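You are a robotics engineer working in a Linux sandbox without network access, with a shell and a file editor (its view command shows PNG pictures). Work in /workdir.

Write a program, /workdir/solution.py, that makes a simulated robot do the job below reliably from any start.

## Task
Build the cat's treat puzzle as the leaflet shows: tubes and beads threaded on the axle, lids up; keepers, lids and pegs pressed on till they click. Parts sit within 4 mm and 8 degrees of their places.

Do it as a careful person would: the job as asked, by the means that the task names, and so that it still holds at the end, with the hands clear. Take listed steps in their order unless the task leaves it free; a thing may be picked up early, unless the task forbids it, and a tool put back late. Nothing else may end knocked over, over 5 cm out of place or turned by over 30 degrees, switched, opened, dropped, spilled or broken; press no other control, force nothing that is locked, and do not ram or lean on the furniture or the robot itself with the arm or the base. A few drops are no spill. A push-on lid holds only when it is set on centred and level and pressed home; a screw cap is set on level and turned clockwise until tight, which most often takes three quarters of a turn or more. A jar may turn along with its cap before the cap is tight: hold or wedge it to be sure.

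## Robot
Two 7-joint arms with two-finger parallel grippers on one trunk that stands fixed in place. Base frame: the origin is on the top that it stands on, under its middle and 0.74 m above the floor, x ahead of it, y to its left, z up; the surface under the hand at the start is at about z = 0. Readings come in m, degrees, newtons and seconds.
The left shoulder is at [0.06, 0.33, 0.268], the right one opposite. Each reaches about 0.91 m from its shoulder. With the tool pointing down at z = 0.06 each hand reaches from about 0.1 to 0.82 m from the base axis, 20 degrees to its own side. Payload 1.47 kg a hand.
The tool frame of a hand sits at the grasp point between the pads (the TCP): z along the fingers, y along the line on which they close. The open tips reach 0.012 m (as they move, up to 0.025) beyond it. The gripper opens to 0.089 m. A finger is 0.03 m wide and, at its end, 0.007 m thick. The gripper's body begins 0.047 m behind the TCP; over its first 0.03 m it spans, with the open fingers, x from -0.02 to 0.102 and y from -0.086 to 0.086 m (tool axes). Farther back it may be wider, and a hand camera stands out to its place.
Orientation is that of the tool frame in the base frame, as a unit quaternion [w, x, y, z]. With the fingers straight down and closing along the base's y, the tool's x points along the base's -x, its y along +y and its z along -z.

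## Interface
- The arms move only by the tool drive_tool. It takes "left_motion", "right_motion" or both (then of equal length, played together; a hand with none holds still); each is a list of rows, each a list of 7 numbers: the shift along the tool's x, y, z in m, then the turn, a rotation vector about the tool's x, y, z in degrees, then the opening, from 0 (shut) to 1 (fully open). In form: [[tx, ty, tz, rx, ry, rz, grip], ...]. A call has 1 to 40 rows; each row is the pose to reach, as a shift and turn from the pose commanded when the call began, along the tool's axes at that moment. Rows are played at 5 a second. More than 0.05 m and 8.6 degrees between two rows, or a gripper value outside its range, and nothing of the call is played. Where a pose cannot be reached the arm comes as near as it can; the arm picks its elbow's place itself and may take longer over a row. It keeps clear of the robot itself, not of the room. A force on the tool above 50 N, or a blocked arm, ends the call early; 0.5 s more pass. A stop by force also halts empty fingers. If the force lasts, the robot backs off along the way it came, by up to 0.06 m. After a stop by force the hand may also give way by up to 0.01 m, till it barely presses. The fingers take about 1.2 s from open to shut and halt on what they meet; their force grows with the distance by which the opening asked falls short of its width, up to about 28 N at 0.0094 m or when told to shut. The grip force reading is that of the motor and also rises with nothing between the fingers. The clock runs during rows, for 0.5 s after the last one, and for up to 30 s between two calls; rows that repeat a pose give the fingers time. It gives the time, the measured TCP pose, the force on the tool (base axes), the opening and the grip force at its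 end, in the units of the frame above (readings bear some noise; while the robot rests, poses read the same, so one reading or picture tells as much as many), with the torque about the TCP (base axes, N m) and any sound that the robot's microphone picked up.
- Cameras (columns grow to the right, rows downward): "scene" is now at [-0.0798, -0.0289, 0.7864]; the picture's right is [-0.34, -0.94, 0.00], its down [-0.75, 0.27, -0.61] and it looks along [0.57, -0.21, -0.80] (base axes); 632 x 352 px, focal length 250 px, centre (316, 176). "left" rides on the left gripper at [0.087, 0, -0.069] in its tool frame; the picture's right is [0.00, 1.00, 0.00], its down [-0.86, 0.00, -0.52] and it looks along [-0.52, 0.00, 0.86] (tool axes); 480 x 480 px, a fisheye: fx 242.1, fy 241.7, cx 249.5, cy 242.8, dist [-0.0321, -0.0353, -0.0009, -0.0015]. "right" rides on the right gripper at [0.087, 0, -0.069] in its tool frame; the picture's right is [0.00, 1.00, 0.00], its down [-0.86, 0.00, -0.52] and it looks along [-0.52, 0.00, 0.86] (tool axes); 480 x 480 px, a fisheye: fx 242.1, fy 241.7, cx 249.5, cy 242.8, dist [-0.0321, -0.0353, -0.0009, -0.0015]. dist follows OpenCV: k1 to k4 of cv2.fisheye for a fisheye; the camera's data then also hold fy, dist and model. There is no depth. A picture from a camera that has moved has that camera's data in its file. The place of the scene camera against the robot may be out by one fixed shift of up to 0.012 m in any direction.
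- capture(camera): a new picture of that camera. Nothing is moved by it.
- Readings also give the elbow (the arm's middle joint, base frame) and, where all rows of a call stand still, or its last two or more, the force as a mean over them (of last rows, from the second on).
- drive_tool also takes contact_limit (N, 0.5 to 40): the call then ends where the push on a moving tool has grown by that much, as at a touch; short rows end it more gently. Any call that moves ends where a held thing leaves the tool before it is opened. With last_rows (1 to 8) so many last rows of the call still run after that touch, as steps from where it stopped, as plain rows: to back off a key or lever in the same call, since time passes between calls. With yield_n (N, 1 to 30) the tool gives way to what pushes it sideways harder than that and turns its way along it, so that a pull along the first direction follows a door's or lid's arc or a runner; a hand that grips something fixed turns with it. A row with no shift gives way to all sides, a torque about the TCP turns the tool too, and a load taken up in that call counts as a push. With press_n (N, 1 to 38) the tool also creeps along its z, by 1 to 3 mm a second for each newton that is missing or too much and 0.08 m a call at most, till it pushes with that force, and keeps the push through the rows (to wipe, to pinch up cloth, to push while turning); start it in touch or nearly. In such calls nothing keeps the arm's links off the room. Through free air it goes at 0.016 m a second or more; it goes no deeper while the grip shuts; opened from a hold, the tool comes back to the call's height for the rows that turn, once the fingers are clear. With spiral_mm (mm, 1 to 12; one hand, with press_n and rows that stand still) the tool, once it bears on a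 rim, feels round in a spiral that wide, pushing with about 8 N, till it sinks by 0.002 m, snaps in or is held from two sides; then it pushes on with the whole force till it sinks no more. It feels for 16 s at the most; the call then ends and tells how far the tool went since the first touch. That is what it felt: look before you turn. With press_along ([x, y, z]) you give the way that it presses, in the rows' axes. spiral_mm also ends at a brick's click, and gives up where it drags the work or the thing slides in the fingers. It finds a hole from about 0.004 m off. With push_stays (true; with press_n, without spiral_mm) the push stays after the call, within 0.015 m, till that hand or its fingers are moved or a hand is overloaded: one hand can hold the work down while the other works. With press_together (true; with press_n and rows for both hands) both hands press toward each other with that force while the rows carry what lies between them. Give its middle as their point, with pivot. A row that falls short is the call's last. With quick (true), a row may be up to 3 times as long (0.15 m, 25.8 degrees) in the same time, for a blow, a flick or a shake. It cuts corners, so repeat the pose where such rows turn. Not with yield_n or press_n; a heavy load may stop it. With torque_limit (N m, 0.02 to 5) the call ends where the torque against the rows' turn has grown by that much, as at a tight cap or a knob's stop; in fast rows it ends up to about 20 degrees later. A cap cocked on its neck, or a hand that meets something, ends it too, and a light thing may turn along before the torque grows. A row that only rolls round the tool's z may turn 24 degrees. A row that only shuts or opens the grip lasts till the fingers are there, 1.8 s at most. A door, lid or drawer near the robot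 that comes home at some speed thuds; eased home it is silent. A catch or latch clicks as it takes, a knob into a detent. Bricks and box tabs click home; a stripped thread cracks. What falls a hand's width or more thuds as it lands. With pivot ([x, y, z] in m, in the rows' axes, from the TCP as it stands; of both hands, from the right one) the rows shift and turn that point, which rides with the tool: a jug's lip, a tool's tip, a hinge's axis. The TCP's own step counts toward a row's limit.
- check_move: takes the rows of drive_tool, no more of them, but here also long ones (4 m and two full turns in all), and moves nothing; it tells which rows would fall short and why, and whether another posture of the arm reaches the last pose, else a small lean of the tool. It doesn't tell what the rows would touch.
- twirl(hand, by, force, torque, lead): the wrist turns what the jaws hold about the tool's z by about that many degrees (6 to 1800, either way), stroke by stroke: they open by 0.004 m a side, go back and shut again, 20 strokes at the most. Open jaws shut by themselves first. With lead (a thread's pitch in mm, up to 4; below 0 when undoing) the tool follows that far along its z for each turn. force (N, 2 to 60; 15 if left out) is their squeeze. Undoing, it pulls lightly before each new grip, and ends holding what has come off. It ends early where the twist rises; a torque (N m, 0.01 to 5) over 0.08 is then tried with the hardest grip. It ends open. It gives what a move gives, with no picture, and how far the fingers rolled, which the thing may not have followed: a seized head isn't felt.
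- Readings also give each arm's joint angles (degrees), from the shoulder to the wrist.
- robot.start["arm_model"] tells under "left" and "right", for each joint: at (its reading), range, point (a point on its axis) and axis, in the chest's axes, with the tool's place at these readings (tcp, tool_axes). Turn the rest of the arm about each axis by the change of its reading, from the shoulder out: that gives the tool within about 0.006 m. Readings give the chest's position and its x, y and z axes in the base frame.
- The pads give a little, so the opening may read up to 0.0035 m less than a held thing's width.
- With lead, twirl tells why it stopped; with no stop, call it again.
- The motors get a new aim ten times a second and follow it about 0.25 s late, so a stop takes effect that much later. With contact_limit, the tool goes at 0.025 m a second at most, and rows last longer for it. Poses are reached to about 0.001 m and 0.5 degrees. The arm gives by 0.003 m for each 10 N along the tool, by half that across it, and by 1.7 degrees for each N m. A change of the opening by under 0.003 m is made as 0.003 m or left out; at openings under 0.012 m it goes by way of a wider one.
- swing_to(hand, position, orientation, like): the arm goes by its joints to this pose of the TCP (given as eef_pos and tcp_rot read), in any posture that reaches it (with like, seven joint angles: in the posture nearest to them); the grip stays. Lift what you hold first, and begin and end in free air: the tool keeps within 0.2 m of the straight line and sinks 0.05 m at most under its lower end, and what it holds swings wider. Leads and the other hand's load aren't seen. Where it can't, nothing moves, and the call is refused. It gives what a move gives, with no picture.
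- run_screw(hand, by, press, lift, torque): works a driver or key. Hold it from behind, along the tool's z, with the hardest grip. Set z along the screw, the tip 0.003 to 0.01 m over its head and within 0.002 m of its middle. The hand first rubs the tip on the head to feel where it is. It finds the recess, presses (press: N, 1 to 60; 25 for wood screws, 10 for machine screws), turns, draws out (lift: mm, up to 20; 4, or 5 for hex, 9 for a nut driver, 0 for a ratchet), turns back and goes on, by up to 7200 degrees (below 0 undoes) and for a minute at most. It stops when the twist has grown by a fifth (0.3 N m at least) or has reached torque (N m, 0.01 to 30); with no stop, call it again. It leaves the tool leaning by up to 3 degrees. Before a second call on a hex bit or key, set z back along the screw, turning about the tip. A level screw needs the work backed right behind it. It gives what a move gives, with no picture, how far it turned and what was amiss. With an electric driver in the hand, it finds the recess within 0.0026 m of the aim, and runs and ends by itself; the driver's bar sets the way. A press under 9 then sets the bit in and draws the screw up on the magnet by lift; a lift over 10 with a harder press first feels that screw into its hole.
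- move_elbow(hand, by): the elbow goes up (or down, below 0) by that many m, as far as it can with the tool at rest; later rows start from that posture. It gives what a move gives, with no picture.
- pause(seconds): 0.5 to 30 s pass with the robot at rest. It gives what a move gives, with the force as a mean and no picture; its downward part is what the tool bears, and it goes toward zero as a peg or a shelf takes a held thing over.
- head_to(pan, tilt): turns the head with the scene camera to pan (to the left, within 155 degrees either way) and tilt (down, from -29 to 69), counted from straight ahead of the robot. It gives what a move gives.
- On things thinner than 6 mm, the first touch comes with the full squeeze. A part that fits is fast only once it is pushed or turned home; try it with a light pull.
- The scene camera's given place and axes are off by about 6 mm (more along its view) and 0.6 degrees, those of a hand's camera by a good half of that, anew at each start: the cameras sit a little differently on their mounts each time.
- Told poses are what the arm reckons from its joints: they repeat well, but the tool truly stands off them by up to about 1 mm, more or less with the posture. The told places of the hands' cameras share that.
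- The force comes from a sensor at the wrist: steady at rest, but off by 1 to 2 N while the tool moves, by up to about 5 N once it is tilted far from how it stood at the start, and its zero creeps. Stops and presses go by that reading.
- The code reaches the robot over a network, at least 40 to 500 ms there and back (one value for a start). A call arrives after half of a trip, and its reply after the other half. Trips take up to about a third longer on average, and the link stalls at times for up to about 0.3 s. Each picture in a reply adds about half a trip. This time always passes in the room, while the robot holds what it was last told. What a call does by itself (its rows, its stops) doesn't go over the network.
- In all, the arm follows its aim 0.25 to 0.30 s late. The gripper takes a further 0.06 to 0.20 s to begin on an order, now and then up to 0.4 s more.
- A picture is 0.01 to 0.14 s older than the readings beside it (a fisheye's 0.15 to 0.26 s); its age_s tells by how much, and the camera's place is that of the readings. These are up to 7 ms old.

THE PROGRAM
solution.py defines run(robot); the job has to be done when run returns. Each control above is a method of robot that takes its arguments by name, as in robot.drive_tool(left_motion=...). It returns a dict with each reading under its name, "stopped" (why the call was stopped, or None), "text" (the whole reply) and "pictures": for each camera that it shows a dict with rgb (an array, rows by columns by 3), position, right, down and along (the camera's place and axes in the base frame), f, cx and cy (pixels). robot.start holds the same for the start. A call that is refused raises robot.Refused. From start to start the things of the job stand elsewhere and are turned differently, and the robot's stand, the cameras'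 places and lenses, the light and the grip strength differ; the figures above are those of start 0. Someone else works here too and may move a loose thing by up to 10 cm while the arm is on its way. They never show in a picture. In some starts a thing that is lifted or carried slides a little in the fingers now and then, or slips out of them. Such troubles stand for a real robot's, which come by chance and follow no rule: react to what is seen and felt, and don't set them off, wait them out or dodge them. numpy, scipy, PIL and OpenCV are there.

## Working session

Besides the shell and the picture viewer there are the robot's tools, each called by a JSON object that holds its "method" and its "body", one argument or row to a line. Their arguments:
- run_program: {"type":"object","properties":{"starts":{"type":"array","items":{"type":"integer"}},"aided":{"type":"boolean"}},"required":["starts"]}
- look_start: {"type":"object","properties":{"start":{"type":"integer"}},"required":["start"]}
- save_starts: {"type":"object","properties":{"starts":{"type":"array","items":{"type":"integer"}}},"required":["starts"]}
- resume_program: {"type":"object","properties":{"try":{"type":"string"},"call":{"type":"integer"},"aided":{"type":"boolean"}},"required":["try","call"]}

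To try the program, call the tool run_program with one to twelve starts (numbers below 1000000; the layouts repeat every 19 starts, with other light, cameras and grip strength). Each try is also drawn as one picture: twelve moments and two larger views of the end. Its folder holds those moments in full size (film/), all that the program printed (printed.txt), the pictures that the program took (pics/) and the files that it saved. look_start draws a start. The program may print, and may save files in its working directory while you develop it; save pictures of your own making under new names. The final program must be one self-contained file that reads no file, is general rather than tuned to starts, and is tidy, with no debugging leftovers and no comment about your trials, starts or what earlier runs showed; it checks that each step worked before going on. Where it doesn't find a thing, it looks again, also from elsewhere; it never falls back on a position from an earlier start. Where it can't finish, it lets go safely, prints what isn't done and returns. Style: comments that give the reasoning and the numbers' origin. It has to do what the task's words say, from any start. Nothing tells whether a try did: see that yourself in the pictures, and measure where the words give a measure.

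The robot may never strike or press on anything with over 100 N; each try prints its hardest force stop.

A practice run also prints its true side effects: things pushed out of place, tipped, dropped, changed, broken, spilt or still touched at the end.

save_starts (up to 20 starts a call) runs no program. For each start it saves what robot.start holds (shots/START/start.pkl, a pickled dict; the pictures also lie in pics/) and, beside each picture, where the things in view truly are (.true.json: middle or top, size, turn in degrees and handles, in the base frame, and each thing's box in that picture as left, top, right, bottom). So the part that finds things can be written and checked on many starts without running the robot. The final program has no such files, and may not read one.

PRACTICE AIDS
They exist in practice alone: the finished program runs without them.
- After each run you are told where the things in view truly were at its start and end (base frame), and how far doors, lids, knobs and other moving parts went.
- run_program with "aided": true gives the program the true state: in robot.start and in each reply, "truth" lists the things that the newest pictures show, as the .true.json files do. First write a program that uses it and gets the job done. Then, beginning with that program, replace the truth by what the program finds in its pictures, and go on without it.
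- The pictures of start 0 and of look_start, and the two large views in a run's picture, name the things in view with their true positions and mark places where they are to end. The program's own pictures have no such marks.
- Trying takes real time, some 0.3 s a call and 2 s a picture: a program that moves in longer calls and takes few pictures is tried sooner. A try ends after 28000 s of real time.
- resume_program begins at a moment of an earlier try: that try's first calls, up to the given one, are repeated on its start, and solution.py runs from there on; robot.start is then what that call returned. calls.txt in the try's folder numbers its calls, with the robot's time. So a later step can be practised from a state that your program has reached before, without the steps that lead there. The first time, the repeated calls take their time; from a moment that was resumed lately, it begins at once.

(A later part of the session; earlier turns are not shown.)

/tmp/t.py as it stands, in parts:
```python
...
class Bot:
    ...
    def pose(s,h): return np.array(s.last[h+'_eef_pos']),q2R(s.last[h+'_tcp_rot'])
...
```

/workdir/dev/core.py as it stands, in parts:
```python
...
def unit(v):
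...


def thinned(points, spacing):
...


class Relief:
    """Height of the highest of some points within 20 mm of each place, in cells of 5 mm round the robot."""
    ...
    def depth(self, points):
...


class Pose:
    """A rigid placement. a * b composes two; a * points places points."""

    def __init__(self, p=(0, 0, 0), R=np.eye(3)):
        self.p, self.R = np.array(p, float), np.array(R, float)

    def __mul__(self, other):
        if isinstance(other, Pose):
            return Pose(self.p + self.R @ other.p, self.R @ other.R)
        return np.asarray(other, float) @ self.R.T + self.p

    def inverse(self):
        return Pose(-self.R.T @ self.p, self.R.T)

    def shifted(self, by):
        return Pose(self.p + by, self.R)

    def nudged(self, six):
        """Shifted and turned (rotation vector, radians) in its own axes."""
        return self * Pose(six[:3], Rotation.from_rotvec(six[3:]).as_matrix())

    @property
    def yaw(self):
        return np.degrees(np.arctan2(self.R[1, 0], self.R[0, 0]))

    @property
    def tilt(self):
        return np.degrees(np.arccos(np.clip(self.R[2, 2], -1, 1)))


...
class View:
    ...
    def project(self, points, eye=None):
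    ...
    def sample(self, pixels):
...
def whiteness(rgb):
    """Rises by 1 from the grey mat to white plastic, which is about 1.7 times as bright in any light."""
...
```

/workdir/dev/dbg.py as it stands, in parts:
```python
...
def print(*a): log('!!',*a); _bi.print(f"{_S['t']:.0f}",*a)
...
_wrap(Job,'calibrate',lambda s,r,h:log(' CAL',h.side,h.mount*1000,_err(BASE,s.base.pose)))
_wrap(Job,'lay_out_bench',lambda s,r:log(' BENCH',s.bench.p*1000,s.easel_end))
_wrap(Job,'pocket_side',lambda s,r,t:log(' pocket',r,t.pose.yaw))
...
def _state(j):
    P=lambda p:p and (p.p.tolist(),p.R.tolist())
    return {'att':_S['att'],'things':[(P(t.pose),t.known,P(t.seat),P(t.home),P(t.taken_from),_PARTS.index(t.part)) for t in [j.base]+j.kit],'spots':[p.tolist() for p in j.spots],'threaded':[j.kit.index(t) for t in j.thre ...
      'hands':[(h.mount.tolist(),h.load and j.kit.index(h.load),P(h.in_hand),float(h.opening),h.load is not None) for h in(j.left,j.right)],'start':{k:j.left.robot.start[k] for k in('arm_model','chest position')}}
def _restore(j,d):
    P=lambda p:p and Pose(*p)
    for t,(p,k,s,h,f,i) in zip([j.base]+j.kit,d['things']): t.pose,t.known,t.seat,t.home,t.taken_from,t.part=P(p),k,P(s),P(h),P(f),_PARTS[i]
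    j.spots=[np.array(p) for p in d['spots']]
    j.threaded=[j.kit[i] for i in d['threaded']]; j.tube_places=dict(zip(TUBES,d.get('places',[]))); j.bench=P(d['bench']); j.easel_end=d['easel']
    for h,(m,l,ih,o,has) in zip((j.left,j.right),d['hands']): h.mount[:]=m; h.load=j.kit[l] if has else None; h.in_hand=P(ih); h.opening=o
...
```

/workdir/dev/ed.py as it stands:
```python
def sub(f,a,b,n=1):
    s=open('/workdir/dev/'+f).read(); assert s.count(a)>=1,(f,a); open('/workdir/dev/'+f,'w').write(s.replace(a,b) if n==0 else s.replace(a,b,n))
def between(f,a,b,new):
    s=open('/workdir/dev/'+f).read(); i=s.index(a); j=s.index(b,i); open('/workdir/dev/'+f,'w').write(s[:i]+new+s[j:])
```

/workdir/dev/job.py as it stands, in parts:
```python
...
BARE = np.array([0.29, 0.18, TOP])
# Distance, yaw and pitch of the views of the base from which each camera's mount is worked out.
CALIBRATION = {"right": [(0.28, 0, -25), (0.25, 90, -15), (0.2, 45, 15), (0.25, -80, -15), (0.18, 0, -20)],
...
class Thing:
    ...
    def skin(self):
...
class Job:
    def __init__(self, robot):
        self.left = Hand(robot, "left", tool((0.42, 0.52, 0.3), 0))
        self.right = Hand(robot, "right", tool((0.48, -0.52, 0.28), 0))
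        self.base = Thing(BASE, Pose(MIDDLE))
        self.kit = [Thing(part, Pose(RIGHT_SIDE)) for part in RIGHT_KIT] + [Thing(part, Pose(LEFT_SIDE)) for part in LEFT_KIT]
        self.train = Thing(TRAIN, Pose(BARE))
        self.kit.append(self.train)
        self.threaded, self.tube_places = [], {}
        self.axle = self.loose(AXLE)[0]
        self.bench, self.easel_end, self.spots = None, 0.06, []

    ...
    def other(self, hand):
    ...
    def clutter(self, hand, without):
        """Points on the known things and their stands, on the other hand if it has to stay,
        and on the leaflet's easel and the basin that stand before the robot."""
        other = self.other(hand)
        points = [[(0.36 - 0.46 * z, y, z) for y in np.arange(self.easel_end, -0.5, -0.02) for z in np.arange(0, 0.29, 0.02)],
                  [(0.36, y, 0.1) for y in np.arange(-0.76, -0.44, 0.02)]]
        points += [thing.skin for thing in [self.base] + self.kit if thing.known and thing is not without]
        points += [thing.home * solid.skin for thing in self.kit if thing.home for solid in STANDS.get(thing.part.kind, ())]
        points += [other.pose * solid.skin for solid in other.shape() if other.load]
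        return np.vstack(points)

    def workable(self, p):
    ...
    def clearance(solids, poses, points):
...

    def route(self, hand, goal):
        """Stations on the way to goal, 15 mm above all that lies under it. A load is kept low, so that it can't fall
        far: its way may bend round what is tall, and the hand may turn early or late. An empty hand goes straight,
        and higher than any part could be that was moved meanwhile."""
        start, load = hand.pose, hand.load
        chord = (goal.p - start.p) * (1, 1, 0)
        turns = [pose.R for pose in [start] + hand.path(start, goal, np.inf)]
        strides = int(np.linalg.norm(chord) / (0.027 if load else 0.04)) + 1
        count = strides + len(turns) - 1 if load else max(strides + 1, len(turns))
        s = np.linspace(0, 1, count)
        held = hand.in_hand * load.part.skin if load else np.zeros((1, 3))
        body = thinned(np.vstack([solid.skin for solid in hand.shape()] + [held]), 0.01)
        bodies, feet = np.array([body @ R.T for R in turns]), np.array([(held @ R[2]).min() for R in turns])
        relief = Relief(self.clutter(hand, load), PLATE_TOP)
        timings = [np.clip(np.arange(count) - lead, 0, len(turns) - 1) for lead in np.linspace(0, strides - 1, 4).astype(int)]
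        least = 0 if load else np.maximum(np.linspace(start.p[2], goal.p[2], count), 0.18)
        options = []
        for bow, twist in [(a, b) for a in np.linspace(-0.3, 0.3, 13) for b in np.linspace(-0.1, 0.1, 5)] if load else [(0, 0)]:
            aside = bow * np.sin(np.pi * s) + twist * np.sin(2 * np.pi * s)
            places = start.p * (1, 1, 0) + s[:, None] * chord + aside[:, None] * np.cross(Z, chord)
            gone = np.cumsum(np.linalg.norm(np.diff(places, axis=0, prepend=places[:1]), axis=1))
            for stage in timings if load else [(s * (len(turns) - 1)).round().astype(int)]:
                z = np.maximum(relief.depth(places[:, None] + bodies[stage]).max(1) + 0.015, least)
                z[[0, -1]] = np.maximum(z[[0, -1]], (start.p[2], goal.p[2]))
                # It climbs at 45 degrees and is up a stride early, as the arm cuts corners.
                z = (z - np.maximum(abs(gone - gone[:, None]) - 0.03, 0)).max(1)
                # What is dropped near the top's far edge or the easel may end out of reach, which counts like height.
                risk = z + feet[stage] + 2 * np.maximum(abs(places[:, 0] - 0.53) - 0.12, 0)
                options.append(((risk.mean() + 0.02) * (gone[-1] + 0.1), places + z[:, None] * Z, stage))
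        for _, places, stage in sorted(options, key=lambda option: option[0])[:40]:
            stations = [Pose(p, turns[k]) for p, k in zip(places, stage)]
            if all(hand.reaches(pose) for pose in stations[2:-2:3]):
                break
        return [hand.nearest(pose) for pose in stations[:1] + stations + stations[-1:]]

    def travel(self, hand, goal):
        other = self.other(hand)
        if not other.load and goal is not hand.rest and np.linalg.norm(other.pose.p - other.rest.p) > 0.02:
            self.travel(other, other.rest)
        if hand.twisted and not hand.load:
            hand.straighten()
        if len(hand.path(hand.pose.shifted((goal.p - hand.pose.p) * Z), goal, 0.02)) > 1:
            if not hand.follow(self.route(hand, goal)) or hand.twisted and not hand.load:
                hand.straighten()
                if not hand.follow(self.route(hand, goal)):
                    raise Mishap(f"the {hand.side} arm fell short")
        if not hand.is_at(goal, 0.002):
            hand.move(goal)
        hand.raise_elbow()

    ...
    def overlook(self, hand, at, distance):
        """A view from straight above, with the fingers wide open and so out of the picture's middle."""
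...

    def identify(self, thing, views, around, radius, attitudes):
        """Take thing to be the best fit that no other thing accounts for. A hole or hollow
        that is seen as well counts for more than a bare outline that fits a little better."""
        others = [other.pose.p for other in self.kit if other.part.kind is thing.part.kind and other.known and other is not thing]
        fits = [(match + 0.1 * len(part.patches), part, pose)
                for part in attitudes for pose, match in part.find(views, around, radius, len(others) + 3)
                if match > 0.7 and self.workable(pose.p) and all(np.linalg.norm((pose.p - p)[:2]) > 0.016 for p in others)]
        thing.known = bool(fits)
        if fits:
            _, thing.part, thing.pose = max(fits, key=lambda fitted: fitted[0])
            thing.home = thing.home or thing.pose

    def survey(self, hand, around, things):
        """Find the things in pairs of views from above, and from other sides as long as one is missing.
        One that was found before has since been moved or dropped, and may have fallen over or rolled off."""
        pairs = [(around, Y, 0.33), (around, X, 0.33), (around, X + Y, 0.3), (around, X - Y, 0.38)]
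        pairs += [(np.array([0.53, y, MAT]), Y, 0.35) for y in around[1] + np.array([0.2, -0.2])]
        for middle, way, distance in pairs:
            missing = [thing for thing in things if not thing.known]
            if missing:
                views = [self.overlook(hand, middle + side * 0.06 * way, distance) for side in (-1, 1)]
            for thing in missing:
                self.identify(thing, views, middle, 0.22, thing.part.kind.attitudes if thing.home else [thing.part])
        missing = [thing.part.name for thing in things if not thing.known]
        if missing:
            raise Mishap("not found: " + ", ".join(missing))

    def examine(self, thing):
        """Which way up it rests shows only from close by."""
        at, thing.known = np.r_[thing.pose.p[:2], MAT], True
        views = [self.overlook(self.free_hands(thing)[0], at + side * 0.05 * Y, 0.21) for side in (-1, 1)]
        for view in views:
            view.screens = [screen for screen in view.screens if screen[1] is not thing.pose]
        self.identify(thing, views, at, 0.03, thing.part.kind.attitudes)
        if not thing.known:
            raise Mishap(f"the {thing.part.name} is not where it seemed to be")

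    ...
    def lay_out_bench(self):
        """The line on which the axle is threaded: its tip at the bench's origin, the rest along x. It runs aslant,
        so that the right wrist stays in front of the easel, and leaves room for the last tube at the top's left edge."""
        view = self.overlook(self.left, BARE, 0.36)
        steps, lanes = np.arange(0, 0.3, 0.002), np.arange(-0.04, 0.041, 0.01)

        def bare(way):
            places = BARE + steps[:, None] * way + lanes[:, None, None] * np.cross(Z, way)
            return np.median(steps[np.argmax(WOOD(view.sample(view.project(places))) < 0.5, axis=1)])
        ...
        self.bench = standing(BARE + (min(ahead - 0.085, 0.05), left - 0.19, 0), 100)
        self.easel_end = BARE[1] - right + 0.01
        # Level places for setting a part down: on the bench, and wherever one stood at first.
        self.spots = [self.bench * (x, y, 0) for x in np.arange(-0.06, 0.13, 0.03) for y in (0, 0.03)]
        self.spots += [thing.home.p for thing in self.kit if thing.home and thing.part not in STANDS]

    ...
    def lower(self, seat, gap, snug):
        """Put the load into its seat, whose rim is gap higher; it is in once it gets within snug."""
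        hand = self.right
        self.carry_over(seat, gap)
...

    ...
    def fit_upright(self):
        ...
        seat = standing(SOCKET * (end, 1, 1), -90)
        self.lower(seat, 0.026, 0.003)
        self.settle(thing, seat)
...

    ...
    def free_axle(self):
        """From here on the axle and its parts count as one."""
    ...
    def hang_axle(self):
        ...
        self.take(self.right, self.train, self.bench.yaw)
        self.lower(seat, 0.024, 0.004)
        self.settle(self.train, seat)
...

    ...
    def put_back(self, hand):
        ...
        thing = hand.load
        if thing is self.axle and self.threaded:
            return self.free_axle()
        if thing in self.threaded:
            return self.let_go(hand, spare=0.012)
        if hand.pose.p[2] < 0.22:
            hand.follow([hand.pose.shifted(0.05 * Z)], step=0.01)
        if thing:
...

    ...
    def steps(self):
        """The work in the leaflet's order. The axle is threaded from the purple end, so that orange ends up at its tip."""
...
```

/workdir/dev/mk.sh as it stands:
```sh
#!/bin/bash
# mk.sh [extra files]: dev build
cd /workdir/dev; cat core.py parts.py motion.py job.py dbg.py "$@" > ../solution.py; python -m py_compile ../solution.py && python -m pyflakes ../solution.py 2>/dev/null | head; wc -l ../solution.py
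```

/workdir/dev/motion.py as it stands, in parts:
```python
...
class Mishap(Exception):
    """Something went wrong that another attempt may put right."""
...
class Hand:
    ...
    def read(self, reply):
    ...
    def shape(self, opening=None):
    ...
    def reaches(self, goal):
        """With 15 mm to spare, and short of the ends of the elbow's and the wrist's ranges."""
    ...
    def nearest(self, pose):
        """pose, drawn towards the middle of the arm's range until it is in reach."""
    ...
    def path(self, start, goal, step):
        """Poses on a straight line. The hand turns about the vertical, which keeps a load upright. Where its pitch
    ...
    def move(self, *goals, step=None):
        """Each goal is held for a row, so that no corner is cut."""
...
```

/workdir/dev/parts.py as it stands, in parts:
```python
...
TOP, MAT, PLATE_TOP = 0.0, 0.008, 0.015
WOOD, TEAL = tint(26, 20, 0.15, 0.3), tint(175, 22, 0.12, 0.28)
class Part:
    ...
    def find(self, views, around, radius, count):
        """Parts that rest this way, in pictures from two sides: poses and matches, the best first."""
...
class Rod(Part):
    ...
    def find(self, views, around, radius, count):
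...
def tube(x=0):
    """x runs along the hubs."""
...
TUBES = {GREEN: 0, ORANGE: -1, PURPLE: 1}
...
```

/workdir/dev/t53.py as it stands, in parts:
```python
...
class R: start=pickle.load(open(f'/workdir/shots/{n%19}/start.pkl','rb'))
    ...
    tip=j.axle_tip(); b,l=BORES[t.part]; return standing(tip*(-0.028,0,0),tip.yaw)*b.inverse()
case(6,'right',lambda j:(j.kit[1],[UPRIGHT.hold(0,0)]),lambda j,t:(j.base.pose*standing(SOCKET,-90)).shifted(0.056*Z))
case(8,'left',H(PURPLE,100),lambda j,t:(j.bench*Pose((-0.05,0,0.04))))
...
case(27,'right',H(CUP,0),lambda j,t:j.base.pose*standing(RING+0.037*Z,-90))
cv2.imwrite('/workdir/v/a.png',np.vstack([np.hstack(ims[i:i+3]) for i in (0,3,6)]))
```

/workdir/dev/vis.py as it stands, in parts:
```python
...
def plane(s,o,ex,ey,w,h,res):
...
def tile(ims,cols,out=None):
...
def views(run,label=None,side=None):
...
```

```bash
cd /workdir/dev; cat > t54.py <<'E'
exec(open('vis.py').read())
ims=[]
for r in sorted(glob.glob('/workdir/runs/018_*'))+sorted(glob.glob('/workdir/runs/011_start1[458]')):
    r=r.split('/')[-1]
    V=[v for v in views(r,None,'left') if 'lay_out' in v.label]
    if not V: continue
    v=V[0]; im=plane(v,[0.33,0.0,0.0],-Y,-X,0.3,0.2,0.001)[:,:,::-1].copy()
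    for x in (0.36,0.31): cv2.line(im,(0,int(100-(x-0.33)*1000)),(300,int(100-(x-0.33)*1000)),(0,0,255),1)
    cv2.line(im,(150,0),(150,200),(255,0,0),1); cv2.putText(im,r[4:],(5,15),0,0.5,(0,255,255),1); ims.append(im)
tile(ims,5,'/workdir/v/a.png')
E
python t54.py
```

```text
(no output)
```

View /workdir/v/a.png

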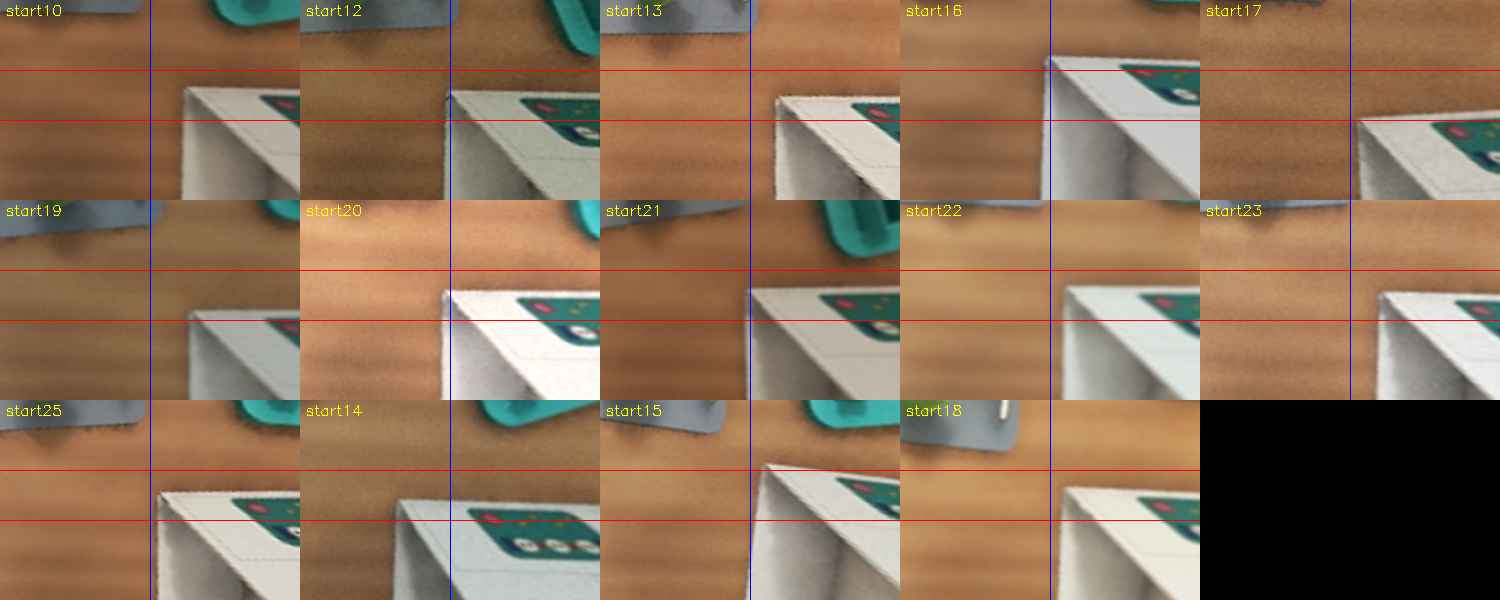

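```bash
cd /workdir/dev; python - <<'P'
from ed import *
sub('core.py','''class Pose:
''','''def cheapest_lanes(costs):
    """The lane to take at each station (row of costs), starting and ending in the middle one. Swerving costs extra."""
    lanes = np.arange(costs.shape[1])
    middle = len(lanes) // 2
    total, sources = np.where(lanes == middle, 0, np.inf), []
    for row in costs[1:]:
        options = total[:, None] + row * (1 + 0.15 * (lanes - lanes[:, None]) ** 2)
        sources.append(options.argmin(0))
        total = options.min(0)
    way = [middle]
    for source in sources[::-1]:
        way.append(source[way[-1]])
    return np.array(way[::-1]) - middle, total[middle]


class Pose:
''')
between('job.py','    def route(','    def travel(','''    def route(self, hand, goal):
        """Stations on the way to goal, 15 mm above all that lies under it. A load is kept low, so that it can't fall
        far: its way bends round what is tall, and the hand turns early or late. An empty hand goes straight,
        and higher than any part could be that was moved meanwhile."""
        start, load = hand.pose, hand.load
        chord = (goal.p - start.p) * (1, 1, 0)
        turns = [pose.R for pose in [start] + hand.path(start, goal, np.inf)]
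        strides = int(np.linalg.norm(chord) / (0.027 if load else 0.04)) + 1
        count = strides + len(turns) - 1 if load else max(strides + 1, len(turns))
        line, lane = np.linspace(start.p, goal.p, count), 0.01 * np.cross(Z, unit(chord + 1e-9))
        held = hand.in_hand * load.part.skin if load else np.zeros((1, 3))
        body = thinned(np.vstack([solid.skin for solid in hand.shape()] + [held]), 0.01)
        relief = Relief(self.clutter(hand, load), PLATE_TOP)

        def lowest(places, R):
            return relief.depth(places[..., None, :] * (1, 1, 0) + body @ R.T).max(-1) + 0.015

        def risk(places, R):
            """How far it would fall. Being over another part, or near the top's far edge or the easel, adds to that."""
            beneath = relief.depth(places * (1, 1, 0) + R @ held.mean(0) * (1, 1, 0))
            return lowest(places, R) + (held @ R[2]).min() + 2 * beneath + 2 * np.maximum(abs(places[:, 0] - 0.53) - 0.12, 0)

        def stations(offsets, turned):
            places = line + np.convolve(offsets, (0.25, 0.5, 0.25), "full")[1:-1, None] * lane
            places[[0, -1]] = start.p, goal.p
            z = np.array([lowest(p, R) for p, R in zip(places, turned)])
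            z = np.maximum(z, np.r_[start.p[2], np.zeros(count - 2), goal.p[2]] if load else np.maximum(line[:, 2], 0.18))
            # It climbs at 45 degrees and is up a stride early, as the arm cuts corners.
            gone = np.cumsum(np.linalg.norm(np.diff(places[:, :2], axis=0, prepend=places[:1, :2]), axis=1))
            z = (z - np.maximum(abs(gone - gone[:, None]) - 0.03, 0)).max(1)
            return [Pose([*p[:2], height], R) for p, height, R in zip(places, z, turned)]
        options = [(np.inf, np.zeros(count), [turns[k] for k in np.linspace(0.5, len(turns) - 0.5, count).astype(int)])]
        for lead in np.unique(np.linspace(0, strides - 1, 5).astype(int)) if load else ():
            turned = [turns[k] for k in np.clip(np.arange(count) - lead, 0, len(turns) - 1)]
            lanes = np.arange(-22, 23)[:, None] * lane
            offsets, cost = cheapest_lanes(np.array([risk(p + lanes, R) for p, R in zip(line, turned)]))
            options.append((cost, offsets, turned))
        for _, offsets, turned in sorted(options, key=lambda option: option[0]):
            way = stations(offsets, turned)
            if all(hand.reaches(pose) for pose in way[2:-2:3]):
                break
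        return [hand.nearest(pose) for pose in way[:1] + way + way[-1:]]

''')
sub('job.py','''        points = [[(0.36 - 0.46 * z, y, z) for y in np.arange(self.easel_end, -0.5, -0.02) for z in np.arange(0, 0.29, 0.02)],
''','''        # The easel leans back by 25 degrees and may stand askew by 7.
        points = [[(min(self.easel[0] + 0.12 * along, 0.37) - 0.46 * z, self.easel[1] - along, z)
                   for along in np.arange(0, 0.52, 0.02) for z in np.arange(0, 0.29, 0.02)],
''')
sub('job.py','self.bench, self.easel_end, self.spots = None, 0.06, []','''self.bench, self.spots = None, []
        # The left corner of the easel's foot; until it is measured, as far out as it could be.
        self.easel = 0.37, 0.06''')
sub('job.py','self.easel_end = BARE[1] - right + 0.01','''end = BARE[1] - right
        foot = np.array([[(x, end - y, TOP) for x in np.arange(0.38, 0.28, -0.002)] for y in (0.01, 0.02, 0.03)])
        white = np.median(whiteness(view.sample(view.project(foot))), 0)
        self.easel = foot[0, np.argmax(white > white.max() - 0.7), 0] + 0.003, end + 0.005''')
sub('job.py','self.easel_end','self.easel[1]',0)
sub('dbg.py','s.easel_end','s.easel',0)
sub('dbg.py',"float(j.easel_end)","[float(e) for e in j.easel]",0)
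sub('dbg.py',"j.easel_end=d['easel']","j.easel=d['easel'] if type(d['easel']) is list else (0.342,d['easel'])",0)
P
./mk.sh; cat >> t54.py <<'E'
for r in sorted(glob.glob('/workdir/runs/018_*'))+sorted(glob.glob('/workdir/runs/011_start1[458]')):
    r=r.split('/')[-1]; V=[v for v in views(r,None,'left') if 'lay_out' in v.label]
    if not V: continue
    view=V[0]; BARE=np.array([0.29,0.18,0]); steps, lanes = np.arange(0, 0.3, 0.002), np.arange(-0.04, 0.041, 0.01); way=-Y
    places = BARE + steps[:, None] * way + lanes[:, None, None] * np.cross(Z, way)
    end=0.18-np.median(steps[np.argmax(WOOD(view.sample(view.project(places))) < 0.5, axis=1)])
    foot = np.array([[(x, end - y, TOP) for x in np.arange(0.38, 0.28, -0.002)] for y in (0.01, 0.02, 0.03)])
    white = np.median(whiteness(view.sample(view.project(foot))), 0)
    print(r[4:],round(foot[0, np.argmax(white > white.max() - 0.7), 0],3),round(end,3),round(white.max()-white[0],1),end=' | ')
E
python t54.py; echo; sed -i "s/j.kit\[1\],\[UPRIGHT/j.kit[0],[UPRIGHT/" t53.py; python t53.py 022_start11;python t53.py 022_start21
```

```text
1714 ../solution.py
start10 0.342 -0.034 1.8 | start12 0.338 0.004 1.8 | start13 0.332 -0.026 1.7 | start16 0.372 0.008 1.9 | start17 0.312 -0.008 1.7 | start19 0.318 -0.04 1.6 | start20 0.338 0.008 1.5 | start21 0.34 0.002 1.8 | start22 0.342 -0.012 1.6 | start23 0.338 -0.028 1.6 | start25 0.336 -0.008 1.7 | start14 0.33 0.054 1.7 | start15 0.364 -0.004 1.6 | start18 0.342 -0.01 1.6 | 
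upright 0.96s rows 133 minJ6 46 dJ 316 4 4 4 4 4 4 4 4 4 4 4 4 4 3 3 3 3 3 3 3 3 3 3 3 3 3 3 3 3 3 3 3 3 3 3 3 4 6 6 6 7 7 7 7
purple tube 0.12s rows 22 minJ6 37 dJ 9 3 3 6 6 6 6 5 4 4 4 4 4 4 4 4 4
bead 0.42s rows 51 minJ6 0 dJ 174 3 3 3 3 3 3 4 4 4 4 5 5 5 5 5 7 8 8 8 7 7 6 5 4 3 3 3 3 5 7 9 9 9 9 8 6 5 4 4 3 3 4 4 4 5 7 8 8 8
bead 0.35s rows 50 minJ6 1 dJ 169 3 3 3 4 4 4 4 5 5 5 4 6 7 7 7 7 7 7 6 5 3 3 3 3 3 3 3 3 3 4 5 5 5 7 8 9 9 8 6 5 5 5 7 8 8 8
threaded axle 0.20s rows 30 minJ6 40 dJ 5 3 3 3 3 3 3 3 3 3 3 3 3 3 3 3 3 5 7 9 11 14 16 16 16 16
keeper 0.13s rows 33 minJ6 42 dJ 11 5 5 6 6 6 6 6 6 3 3 3 3 4 6 9 11 14 16 16 17 17 17
lid 0.13s rows 28 minJ6 35 dJ 11 3 3 3 3 3 3 3 3 3 3 3 3 6 8 11 14 16 16 16 18 18 18
peg 0.08s rows 15 minJ6 36 dJ 10 3 3 3 5 6 7 7 7 7 7 7 7 7 7 7
cup 0.09s rows 19 minJ6 47 dJ 10 3 3 3 3 3 3 3 5 7 7 7 7 7 7 7 5 5 5
upright 0.31s rows 47 minJ6 46 dJ 7 4 4 4 4 4 4 4 4 4 4 4 4 4 3 3 3 3 3 3 3 3 3 3 3 3 3 3 3 3 3 3 3 3 3 3 3 3 3 4 6 6 6 7 7 7 7
purple tube 0.12s rows 19 minJ6 37 dJ 9 3 3 4 6 6 6 4 4 4 4 4 4 4 4 4 4
bead 0.38s rows 52 minJ6 3 dJ 162 4 4 4 4 5 5 6 6 6 6 6 6 5 6 7 7 7 7 6 5 4 3 3 3 3 3 3 3 3 3 3 3 3 3 4 4 7 9 10 10 10 10 11 10 11 12 13 13
bead 0.37s rows 49 minJ6 1 dJ 161 5 5 6 6 6 6 6 6 6 6 6 7 7 7 6 6 5 4 3 3 3 3 3 3 3 3 3 3 3 3 3 3 4 4 4 4 4 4 4 4 5 8 10 12 13 13
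threaded axle 0.19s rows 31 minJ6 47 dJ 8 3 3 3 3 4 4 4 4 4 4 4 4 4 5 8 10 12 15 16 16 16 16
keeper 0.13s rows 24 minJ6 39 dJ 7 7 7 7 7 7 10 13 15 17 17 17 17 17 16 16 16 16 17 17 17
lid 0.13s rows 29 minJ6 46 dJ 10 3 3 3 3 3 4 4 4 4 4 7 9 11 14 16 16 16 16 18 18 18
peg 0.09s rows 16 minJ6 35 dJ 5 3 3 3 3 5 6 7 7 7 7 7 7 7 7 7
cup 0.11s rows 22 minJ6 44 dJ 6 3 3 3 3 3 3 3 3 3 3 3 3 3 3 3 6 6 5 5
```

View /workdir/v/a.png

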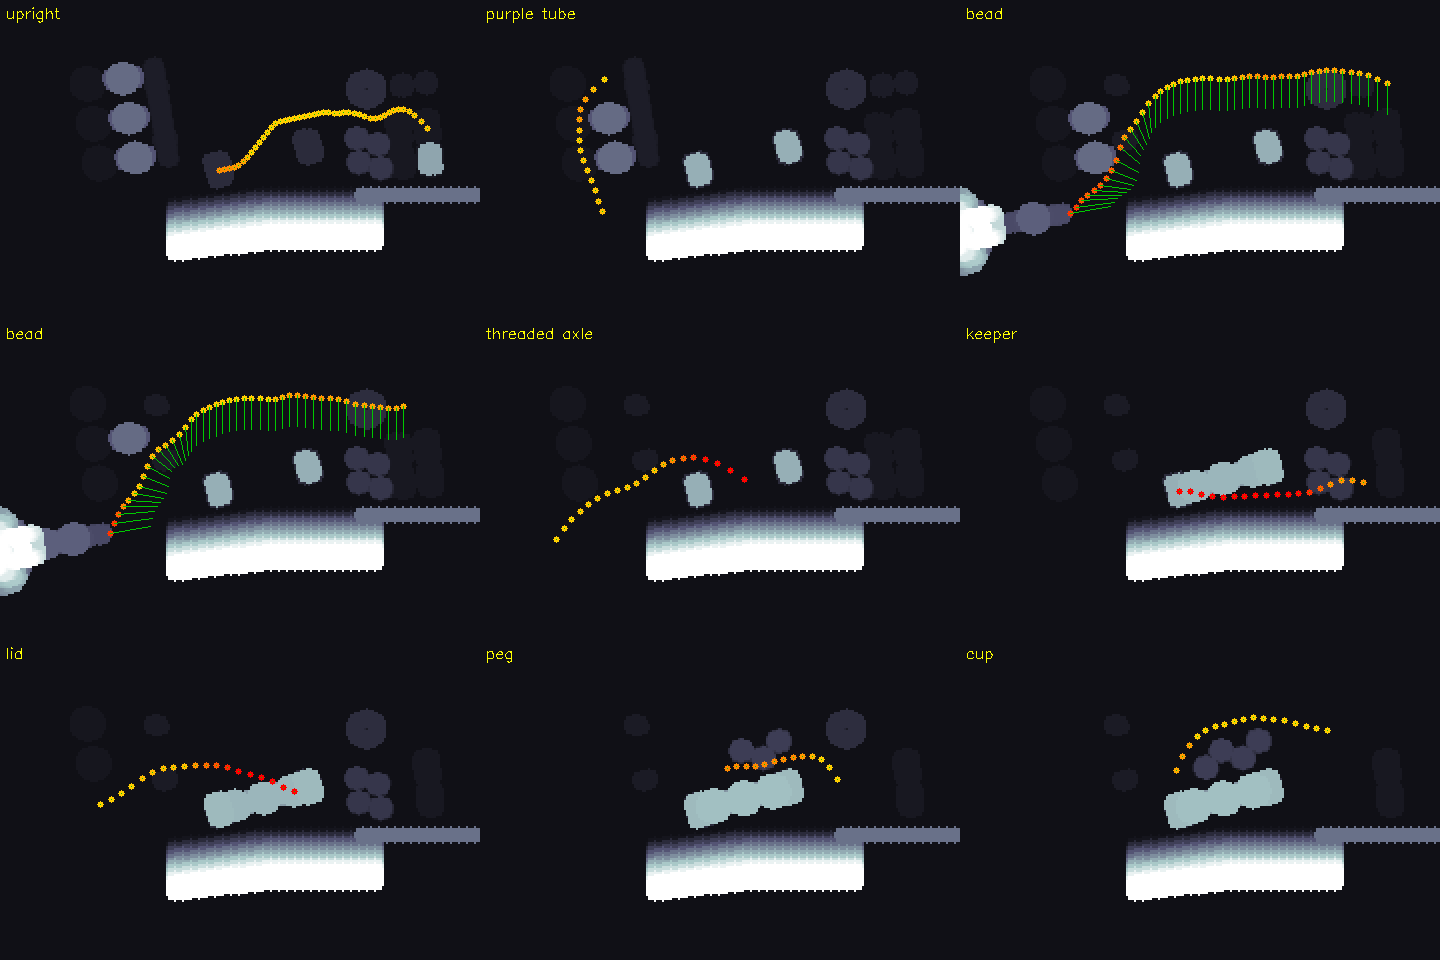

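```bash
cd /workdir/dev; python - <<'P'
from ed import *
between('job.py','    def identify(','    def examine(','''    def identify(self, thing, views, around, radius, attitudes):
        """Take thing to be the best fit whose place no other thing takes up. A hole or hollow
        that is seen as well counts for more than a bare outline that fits a little better."""
        others = [other for other in self.kit if other.known and other is not thing]
        count = 3 + sum(other.part.kind is thing.part.kind for other in others)

        def vacant(part, pose):
            core = pose * (0.7 * part.skin + 0.3 * part.skin.mean(0))
            return all(self.clearance(other.part.solids, [other.pose], core) > 0 for other in others)
        fits = [(match + 0.1 * len(part.patches), part, pose)
                for part in attitudes for pose, match in part.find(views, around, radius, count)
                if match > 0.7 and self.workable(pose.p) and vacant(part, pose)]
        thing.known = bool(fits)
        if fits:
            _, thing.part, thing.pose = max(fits, key=lambda fitted: fitted[0])
            thing.home = thing.home or thing.pose

    def survey(self, hand, around, things):
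        """Find the things in pairs of views from above; as long as one is missing, from other sides and then all
        over the top. One that was found before has since been moved or dropped, and may have fallen over."""
        tour = sorted(TOUR, key=lambda middle: np.linalg.norm(middle - around))
        pairs = [(around, Y), (around, X), *((middle, X + Y) for middle in tour), (around, X - Y)]
        for middle, way in pairs:
            missing = [thing for thing in things if not thing.known]
            if missing:
                views = [self.overlook(hand, middle + side * 0.06 * unit(way), 0.33) for side in (-1, 1)]
            for thing in missing:
                self.identify(thing, views, middle, 0.24, thing.part.kind.attitudes if thing.home else [thing.part])
        missing = [thing.part.name for thing in things if not thing.known]
        if missing:
            raise Mishap("not found: " + ", ".join(missing))

''')
sub('job.py','''# Distance, yaw and pitch''','''TOUR = [np.array([x, y, MAT]) for x in (0.48, 0.66) for y in (-0.6, -0.33, -0.06, 0.2)] + [BARE]
# Distance, yaw and pitch''')
sub('job.py','return 0.34 < p[0] < 0.82 or 0.18 < p[0] < 0.82 and p[1] > self.easel[1] + 0.03','return (0.05 if p[1] > self.easel[1] + 0.02 else self.easel[0] - 0.01) < p[0] < 0.85')
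sub('job.py','self.lower(seat, 0.026, 0.003)','self.lower(seat, 0.026, 0.01)')
sub('job.py','self.lower(seat, 0.024, 0.004)','self.lower(seat, 0.024, 0.01)')
sub('job.py','''"""Put the load into its seat, whose rim is gap higher; it is in once it gets within snug."""''','''"""Put the load into its seat, whose rim is gap higher. It is in once it gets within snug,
        which in a deep seat allows for a slide in the fingers that doesn't show."""''')
sub('job.py','''        if thing is self.axle and self.threaded:
            return self.free_axle()
''','''        if thing is self.axle and self.threaded:
            # Pushed on until its middle lies between the tubes, it stays balanced on them.
            middle = np.mean([tube.pose.p for tube in self.threaded if tube.part in TUBES], 0)
            hand.move(hand.pose.shifted(self.bench.R[:, 0] * ((middle - thing.pose.p) @ self.bench.R[:, 0])), step=0.004)
            return self.free_axle()
''')
P
./mk.sh
```

```text
1724 ../solution.py
```

{"method": "run_program", "body": {
  "starts": [25,19,22,16],
  "aided": true
}}

```text
start 25: the program ran to its end; ended at 438 s after 218 calls; force stops 0; side effects: none; picture: runs/023_start25/film.png
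truly, at the start (base frame, m): cat puzzle base middle [0.495, -0.232, 0.021], turned 86.0 degrees; upright middle [0.455, -0.633, 0.072], turned 93.0 degrees; upright middle [0.534, -0.629, 0.072], turned -87.0 degrees; axle middle [0.549, 0.039, 0.023], turned 3.0 degrees; orange treat tube middle [0.545, 0.119, 0.052], turned 93.0 degrees; green treat tube middle [0.445, 0.114, 0.052], turned 93.0 degrees; purple treat tube middle [0.645, 0.124, 0.052], turned 93.0 degrees; spacer bead middle [0.645, -0.634, 0.018], turned 93.0 degrees; spacer bead middle [0.642, -0.574, 0.018], turned 93.0 degrees; paw cup middle [0.637, -0.484, 0.025], turned 93.0 degrees; axle keeper middle [0.451, -0.563, 0.016], turned 93.0 degrees; axle keeper middle [0.531, -0.559, 0.016], turned 93.0 degrees; tube lid middle [0.64, 0.214, 0.015], turned 93.0 degrees; tube lid middle [0.54, 0.209, 0.015], turned 93.0 degrees; tube lid middle [0.44, 0.203, 0.015], turned 93.0 degrees; maze peg middle [0.438, -0.509, 0.03], turned 93.0 degrees
truly, at the end (base frame, m): cat puzzle base middle [0.496, -0.231, 0.021], turned 86.0 degrees; upright middle [0.438, -0.343, 0.079], turned 86.0 degrees; upright middle [0.454, -0.113, 0.079], turned -94.0 degrees; axle middle [0.3, 0.261, 0.063], turned -80.0 degrees; orange treat tube middle [0.545, 0.119, 0.052], turned 93.0 degrees; green treat tube middle [0.445, 0.114, 0.052], turned 93.0 degrees; purple treat tube middle [0.3, 0.259, 0.044], turned 100.0 degrees; spacer bead middle [0.669, -0.195, 0.009], turned 66.0 degrees; spacer bead middle [0.641, -0.574, 0.018], turned 93.0 degrees; paw cup middle [0.637, -0.484, 0.025], turned 93.0 degrees; axle keeper middle [0.451, -0.563, 0.016], turned 93.0 degrees; axle keeper middle [0.531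, -0.559, 0.016], turned 93.0 degrees; tube lid middle [0.64, 0.214, 0.015], turned 93.0 degrees; tube lid middle [0.54, 0.209, 0.015], turned 93.0 degrees; tube lid middle [0.44, 0.203, 0.015], turned 93.0 degrees; maze peg middle [0.438, -0.509, 0.03], turned 93.0 degrees
401 thread_bead: the bead slipped out of the fingers
408 thread_bead: the right arm was stopped on its way
411 thread_bead: the right arm was stopped on its way
413 thread_bead: the right arm was stopped on its way
414 thread_bead: the right arm was stopped on its way
415 thread_bead: the right arm was stopped on its way
438 Not done: first bead, green tube, second bead, pushing the axle on, orange tube, centring the axle, letting go of the axle, hanging the axle, spacing the tubes, first keeper, second keeper, lid on the orange tube, lid on the green tube, lid on the purple tube, peg 1, peg 2, peg 3, peg 4, cup
438 end 218 calls 38 pics

start 19: the program ran to its end; ended at 771 s after 447 calls; force stops 0; side effects: none; picture: runs/023_start19/film.png
truly, at the start (base frame, m): cat puzzle base middle [0.542, -0.225, 0.021], turned 108.0 degrees; upright middle [0.454, -0.643, 0.072], turned 94.0 degrees; upright middle [0.534, -0.638, 0.072], turned -86.0 degrees; axle middle [0.548, 0.026, 0.023], turned 5.0 degrees; orange treat tube middle [0.541, 0.106, 0.052], turned 95.0 degrees; green treat tube middle [0.442, 0.097, 0.052], turned 95.0 degrees; purple treat tube middle [0.641, 0.115, 0.052], turned 95.0 degrees; spacer bead middle [0.644, -0.64, 0.018], turned 94.0 degrees; spacer bead middle [0.64, -0.581, 0.018], turned 94.0 degrees; paw cup middle [0.635, -0.491, 0.025], turned 94.0 degrees; axle keeper middle [0.45, -0.573, 0.016], turned 94.0 degrees; axle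 keeper middle [0.529, -0.568, 0.016], turned 94.0 degrees; tube lid middle [0.633, 0.204, 0.015], turned 95.0 degrees; tube lid middle [0.534, 0.196, 0.015], turned 95.0 degrees; tube lid middle [0.434, 0.187, 0.015], turned 95.0 degrees; maze peg middle [0.436, -0.519, 0.03], turned 94.0 degrees
truly, at the end (base frame, m): cat puzzle base middle [0.54, -0.199, 0.021], turned 109.0 degrees; upright middle [0.529, -0.324, 0.079], turned 109.0 degrees; upright middle [0.456, -0.106, 0.079], turned -72.0 degrees; axle middle [0.492, -0.213, 0.125], turned -71.0 degrees; orange treat tube middle [0.516, -0.285, 0.104], turned 109.0 degrees; green treat tube middle [0.492, -0.213, 0.104], turned 109.0 degrees; purple treat tube middle [0.479, -0.226, 0.035], turned -155.0 degrees; spacer bead middle [0.479, -0.176, 0.124], turned 19.0 degrees; spacer bead middle [0.504, -0.249, 0.124], turned 19.0 degrees; paw cup middle [0.634, -0.491, 0.025], turned 94.0 degrees; axle keeper middle [0.449, -0.573, 0.016], turned 94.0 degrees; axle keeper middle [0.529, -0.568, 0.016], turned 94.0 degrees; tube lid middle [0.633, 0.204, 0.015], turned 95.0 degrees; tube lid middle [0.534, 0.196, 0.015], turned 95.0 degrees; tube lid middle [0.434, 0.187, 0.015], turned 95.0 degrees; maze peg middle [0.436, -0.518, 0.03], turned 94.0 degrees
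393 thread_tube: the right arm was stopped on its way
548 thread_tube: the right arm was stopped on its way
759 space_tubes: the purple tube is not to be seen on the axle
760 space_tubes: the purple tube is not to be seen on the axle
762 space_tubes: the purple tube is not to be seen on the axle
764 space_tubes: the purple tube is not to be seen on the axle
765 space_tubes: the purple tube is not to be seen on the axle
767 space_tubes: the purple tube is not to be seen on the axle
771 Not done: spacing the tubes, first keeper, second keeper, lid on the orange tube, lid on the green tube, lid on the purple tube, peg 1, peg 2, peg 3, peg 4, cup
771 end 447 calls 69 pics

start 22: the program ran to its end; ended at 1059 s after 587 calls; force stops 0; side effects: none; picture: runs/023_start22/film.png
truly, at the start (base frame, m): cat puzzle base middle [0.531, -0.243, 0.021], turned 92.0 degrees; upright middle [0.445, -0.635, 0.072], turned 90.0 degrees; upright middle [0.525, -0.635, 0.072], turned -90.0 degrees; axle middle [0.567, 0.022, 0.023], turned -3.0 degrees; orange treat tube middle [0.57, 0.102, 0.052], turned 87.0 degrees; green treat tube middle [0.47, 0.106, 0.052], turned 87.0 degrees; purple treat tube middle [0.67, 0.098, 0.052], turned 87.0 degrees; spacer bead middle [0.635, -0.645, 0.018], turned 90.0 degrees; spacer bead middle [0.635, -0.585, 0.018], turned 90.0 degrees; paw cup middle [0.635, -0.495, 0.025], turned 90.0 degrees; axle keeper middle [0.445, -0.565, 0.016], turned 90.0 degrees; axle keeper middle [0.525, -0.565, 0.016], turned 90.0 degrees; tube lid middle [0.674, 0.187, 0.015], turned 87.0 degrees; tube lid middle [0.574, 0.192, 0.015], turned 87.0 degrees; tube lid middle [0.474, 0.196, 0.015], turned 87.0 degrees; maze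 peg middle [0.435, -0.51, 0.03], turned 90.0 degrees
truly, at the end (base frame, m): cat puzzle base middle [0.531, -0.243, 0.021], turned 92.0 degrees; upright middle [0.484, -0.36, 0.079], turned 92.0 degrees; upright middle [0.477, -0.13, 0.079], turned -88.0 degrees; axle middle [0.481, -0.246, 0.125], turned -88.0 degrees; orange treat tube middle [0.484, -0.32, 0.104], turned 92.0 degrees; green treat tube middle [0.481, -0.245, 0.104], turned 92.0 degrees; purple treat tube middle [0.479, -0.169, 0.104], turned 92.0 degrees; spacer bead middle [0.482, -0.283, 0.124], turned -178.0 degrees; spacer bead middle [0.479, -0.207, 0.124], turned 2.0 degrees; paw cup middle [0.635, -0.495, 0.025], turned 90.0 degrees; axle keeper middle [0.445, -0.565, 0.016], turned 90.0 degrees; axle keeper middle [0.504, -0.545, 0.016], turned 81.0 degrees; tube lid middle [0.674, 0.187, 0.015], turned 87.0 degrees; tube lid middle [0.574, 0.192, 0.015], turned 87.0 degrees; tube lid middle [0.474, 0.196, 0.015], turned 87.0 degrees; maze peg middle [0.435, -0.51, 0.03], turned 90.0 degrees
389 thread_tube: the right arm was stopped on its way
504 thread_bead: the bead slipped out of the fingers
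553 thread_bead: the fingers didn't close on the bead
804 fit_keeper: the fingers met something on the way down to the keeper
851 fit_keeper: the fingers met something on the way down to the keeper
896 fit_keeper: the fingers met something on the way down to the keeper
951 fit_keeper: the fingers met something on the way down to the keeper
1006 fit_keeper: the fingers met something on the way down to the keeper
1052 fit_keeper: the fingers met something on the way down to the keeper
1058 Not done: first keeper, second keeper, lid on the orange tube, lid on the green tube, lid on the purple tube, peg 1, peg 2, peg 3, peg 4, cup
1058 end 587 calls 101 pics

start 16: the program ran to its end; ended at 1190 s after 683 calls; force stops 0; side effects: none; picture: runs/023_start16/film.png
truly, at the start (base frame, m): cat puzzle base middle [0.522, -0.225, 0.021], turned 89.0 degrees; upright middle [0.445, -0.635, 0.072], turned 90.0 degrees; upright middle [0.525, -0.635, 0.072], turned -90.0 degrees; axle middle [0.583, 0.045, 0.023], turned 2.0 degrees; orange treat tube middle [0.58, 0.125, 0.052], turned 92.0 degrees; green treat tube middle [0.48, 0.121, 0.052], turned 92.0 degrees; purple treat tube middle [0.68, 0.128, 0.052], turned 92.0 degrees; spacer bead middle [0.635, -0.645, 0.018], turned 90.0 degrees; spacer bead middle [0.635, -0.585, 0.018], turned 90.0 degrees; paw cup middle [0.635, -0.495, 0.025], turned 90.0 degrees; axle keeper middle [0.445, -0.565, 0.016], turned 90.0 degrees; axle keeper middle [0.525, -0.565, 0.016], turned 90.0 degrees; tube lid middle [0.677, 0.218, 0.015], turned 92.0 degrees; tube lid middle [0.577, 0.215, 0.015], turned 92.0 degrees; tube lid middle [0.477, 0.211, 0.015], turned 92.0 degrees; maze peg middle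 [0.435, -0.51, 0.03], turned 90.0 degrees
truly, at the end (base frame, m): cat puzzle base middle [0.522, -0.225, 0.021], turned 89.0 degrees; upright middle [0.47, -0.339, 0.079], turned 89.0 degrees; upright middle [0.474, -0.109, 0.079], turned -91.0 degrees; orange treat tube middle [0.471, -0.3, 0.104], turned 89.0 degrees; green treat tube middle [0.472, -0.225, 0.104], turned 89.0 degrees; purple treat tube middle [0.473, -0.148, 0.104], turned 89.0 degrees; spacer bead middle [0.472, -0.263, 0.124], turned -1.0 degrees; spacer bead middle [0.473, -0.187, 0.124], turned -1.0 degrees; paw cup middle [0.575, -0.126, 0.032], turned 89.0 degrees; axle keeper middle [0.47, -0.339, 0.144], turned 89.0 degrees; axle keeper middle [0.474, -0.109, 0.144], turned 89.0 degrees; tube lid middle [0.473, -0.148, 0.148], turned -90.0 degrees; tube lid middle [0.472, -0.225, 0.148], turned -90.0 degrees; tube lid middle [0.471, -0.3, 0.148], turned 89.0 degrees; maze peg middle [0.557, -0.298, 0.037], turned 89.0 degrees; maze peg middle [0.589, -0.25, 0.037], turned 89.0 degrees
405 thread_tube: the right arm was stopped on its way
788 fit_lid: the lid slipped out of the fingers
1190 The puzzle is built.
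1190 end 683 calls 91 pics
```

```bash
cd /workdir/runs; for s in 25 19 22 16; do echo == $s; grep -B3 "stopped on its way" 023_start$s/log.txt | grep -v "^--" | head -12 | cut -c1-210; done
```

```text
== 25
   401 c203    STOP stopped in row 29 (right hand): the held thing left the tool; the comm None drive<follow<travel<thread<thread_bead
   401 c203 !! thread_bead: the bead slipped out of the fingers
   408 c205    STOP stopped in row 18 (right hand): the arm was blocked (upper arm on some None drive<follow<travel<sight_axle<thread_bead
   408 c205 !! thread_bead: the right arm was stopped on its way
   411 c207    STOP stopped in row 4 (right hand): the arm was blocked (upper arm on somet None drive<follow<straighten<travel<sight_axle<thread_bead
   411 c207 !! thread_bead: the right arm was stopped on its way
   413 c208    STOP stopped in row 3 (right hand): the arm was blocked (upper arm on somet None drive<follow<straighten<travel<sight_axle<thread_bead
   413 c208 !! thread_bead: the right arm was stopped on its way
   414 c209    STOP stopped in row 3 (right hand): the arm was blocked (upper arm on somet None drive<follow<straighten<travel<sight_axle<thread_bead
   414 c209 !! thread_bead: the right arm was stopped on its way
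   415 c210    STOP stopped in row 3 (right hand): the arm was blocked (upper arm on somet None drive<follow<straighten<travel<sight_axle<thread_bead
   415 c210 !! thread_bead: the right arm was stopped on its way
== 19
   387 c213     grip 0.030 w 0.0308 F [ 0.2 -0.6 -1. ] J [ 11  54  60  99 151 -18 -30]
   389 c214 STEP 10 thread_tube green tube 
   393 c215    STOP stopped in row 19 (right hand): the arm was blocked (upper arm on some None drive<follow<travel<pick<take_by<take<thread_tube
   393 c215 !! thread_tube: the right arm was stopped on its way
   540 c304 STEP 12 advance_axle
   544 c305 STEP 13 thread_tube orange tube 
   548 c306    STOP stopped in row 16 (right hand): the arm was blocked (upper arm on some None drive<follow<travel<pick<take_by<take<thread_tube
   548 c306 !! thread_tube: the right arm was stopped on its way
== 22
   383 c217     grip 0.030 w 0.0307 F [1.  0.8 1.5] J [ 10  59  61  91 152 -23 -38]
   385 c218 STEP 10 thread_tube green tube 
   389 c219    STOP stopped in row 20 (right hand): the arm was blocked (upper arm on some None drive<follow<travel<pick<take_by<take<thread_tube
   389 c219 !! thread_tube: the right arm was stopped on its way
== 16
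   397 c229     grip 0.030 w 0.0304 F [ 1.8 -0.8 -0.6] J [ 10  61  62  90 150 -24 -37]
   398 c230 STEP 10 thread_tube green tube 
   405 c232    STOP stopped in row 2 (right hand): the arm was blocked (upper arm on somet None drive<follow<straighten<travel<pick<take_by<take<thread_tube
   405 c232 !! thread_tube: the right arm was stopped on its way
```

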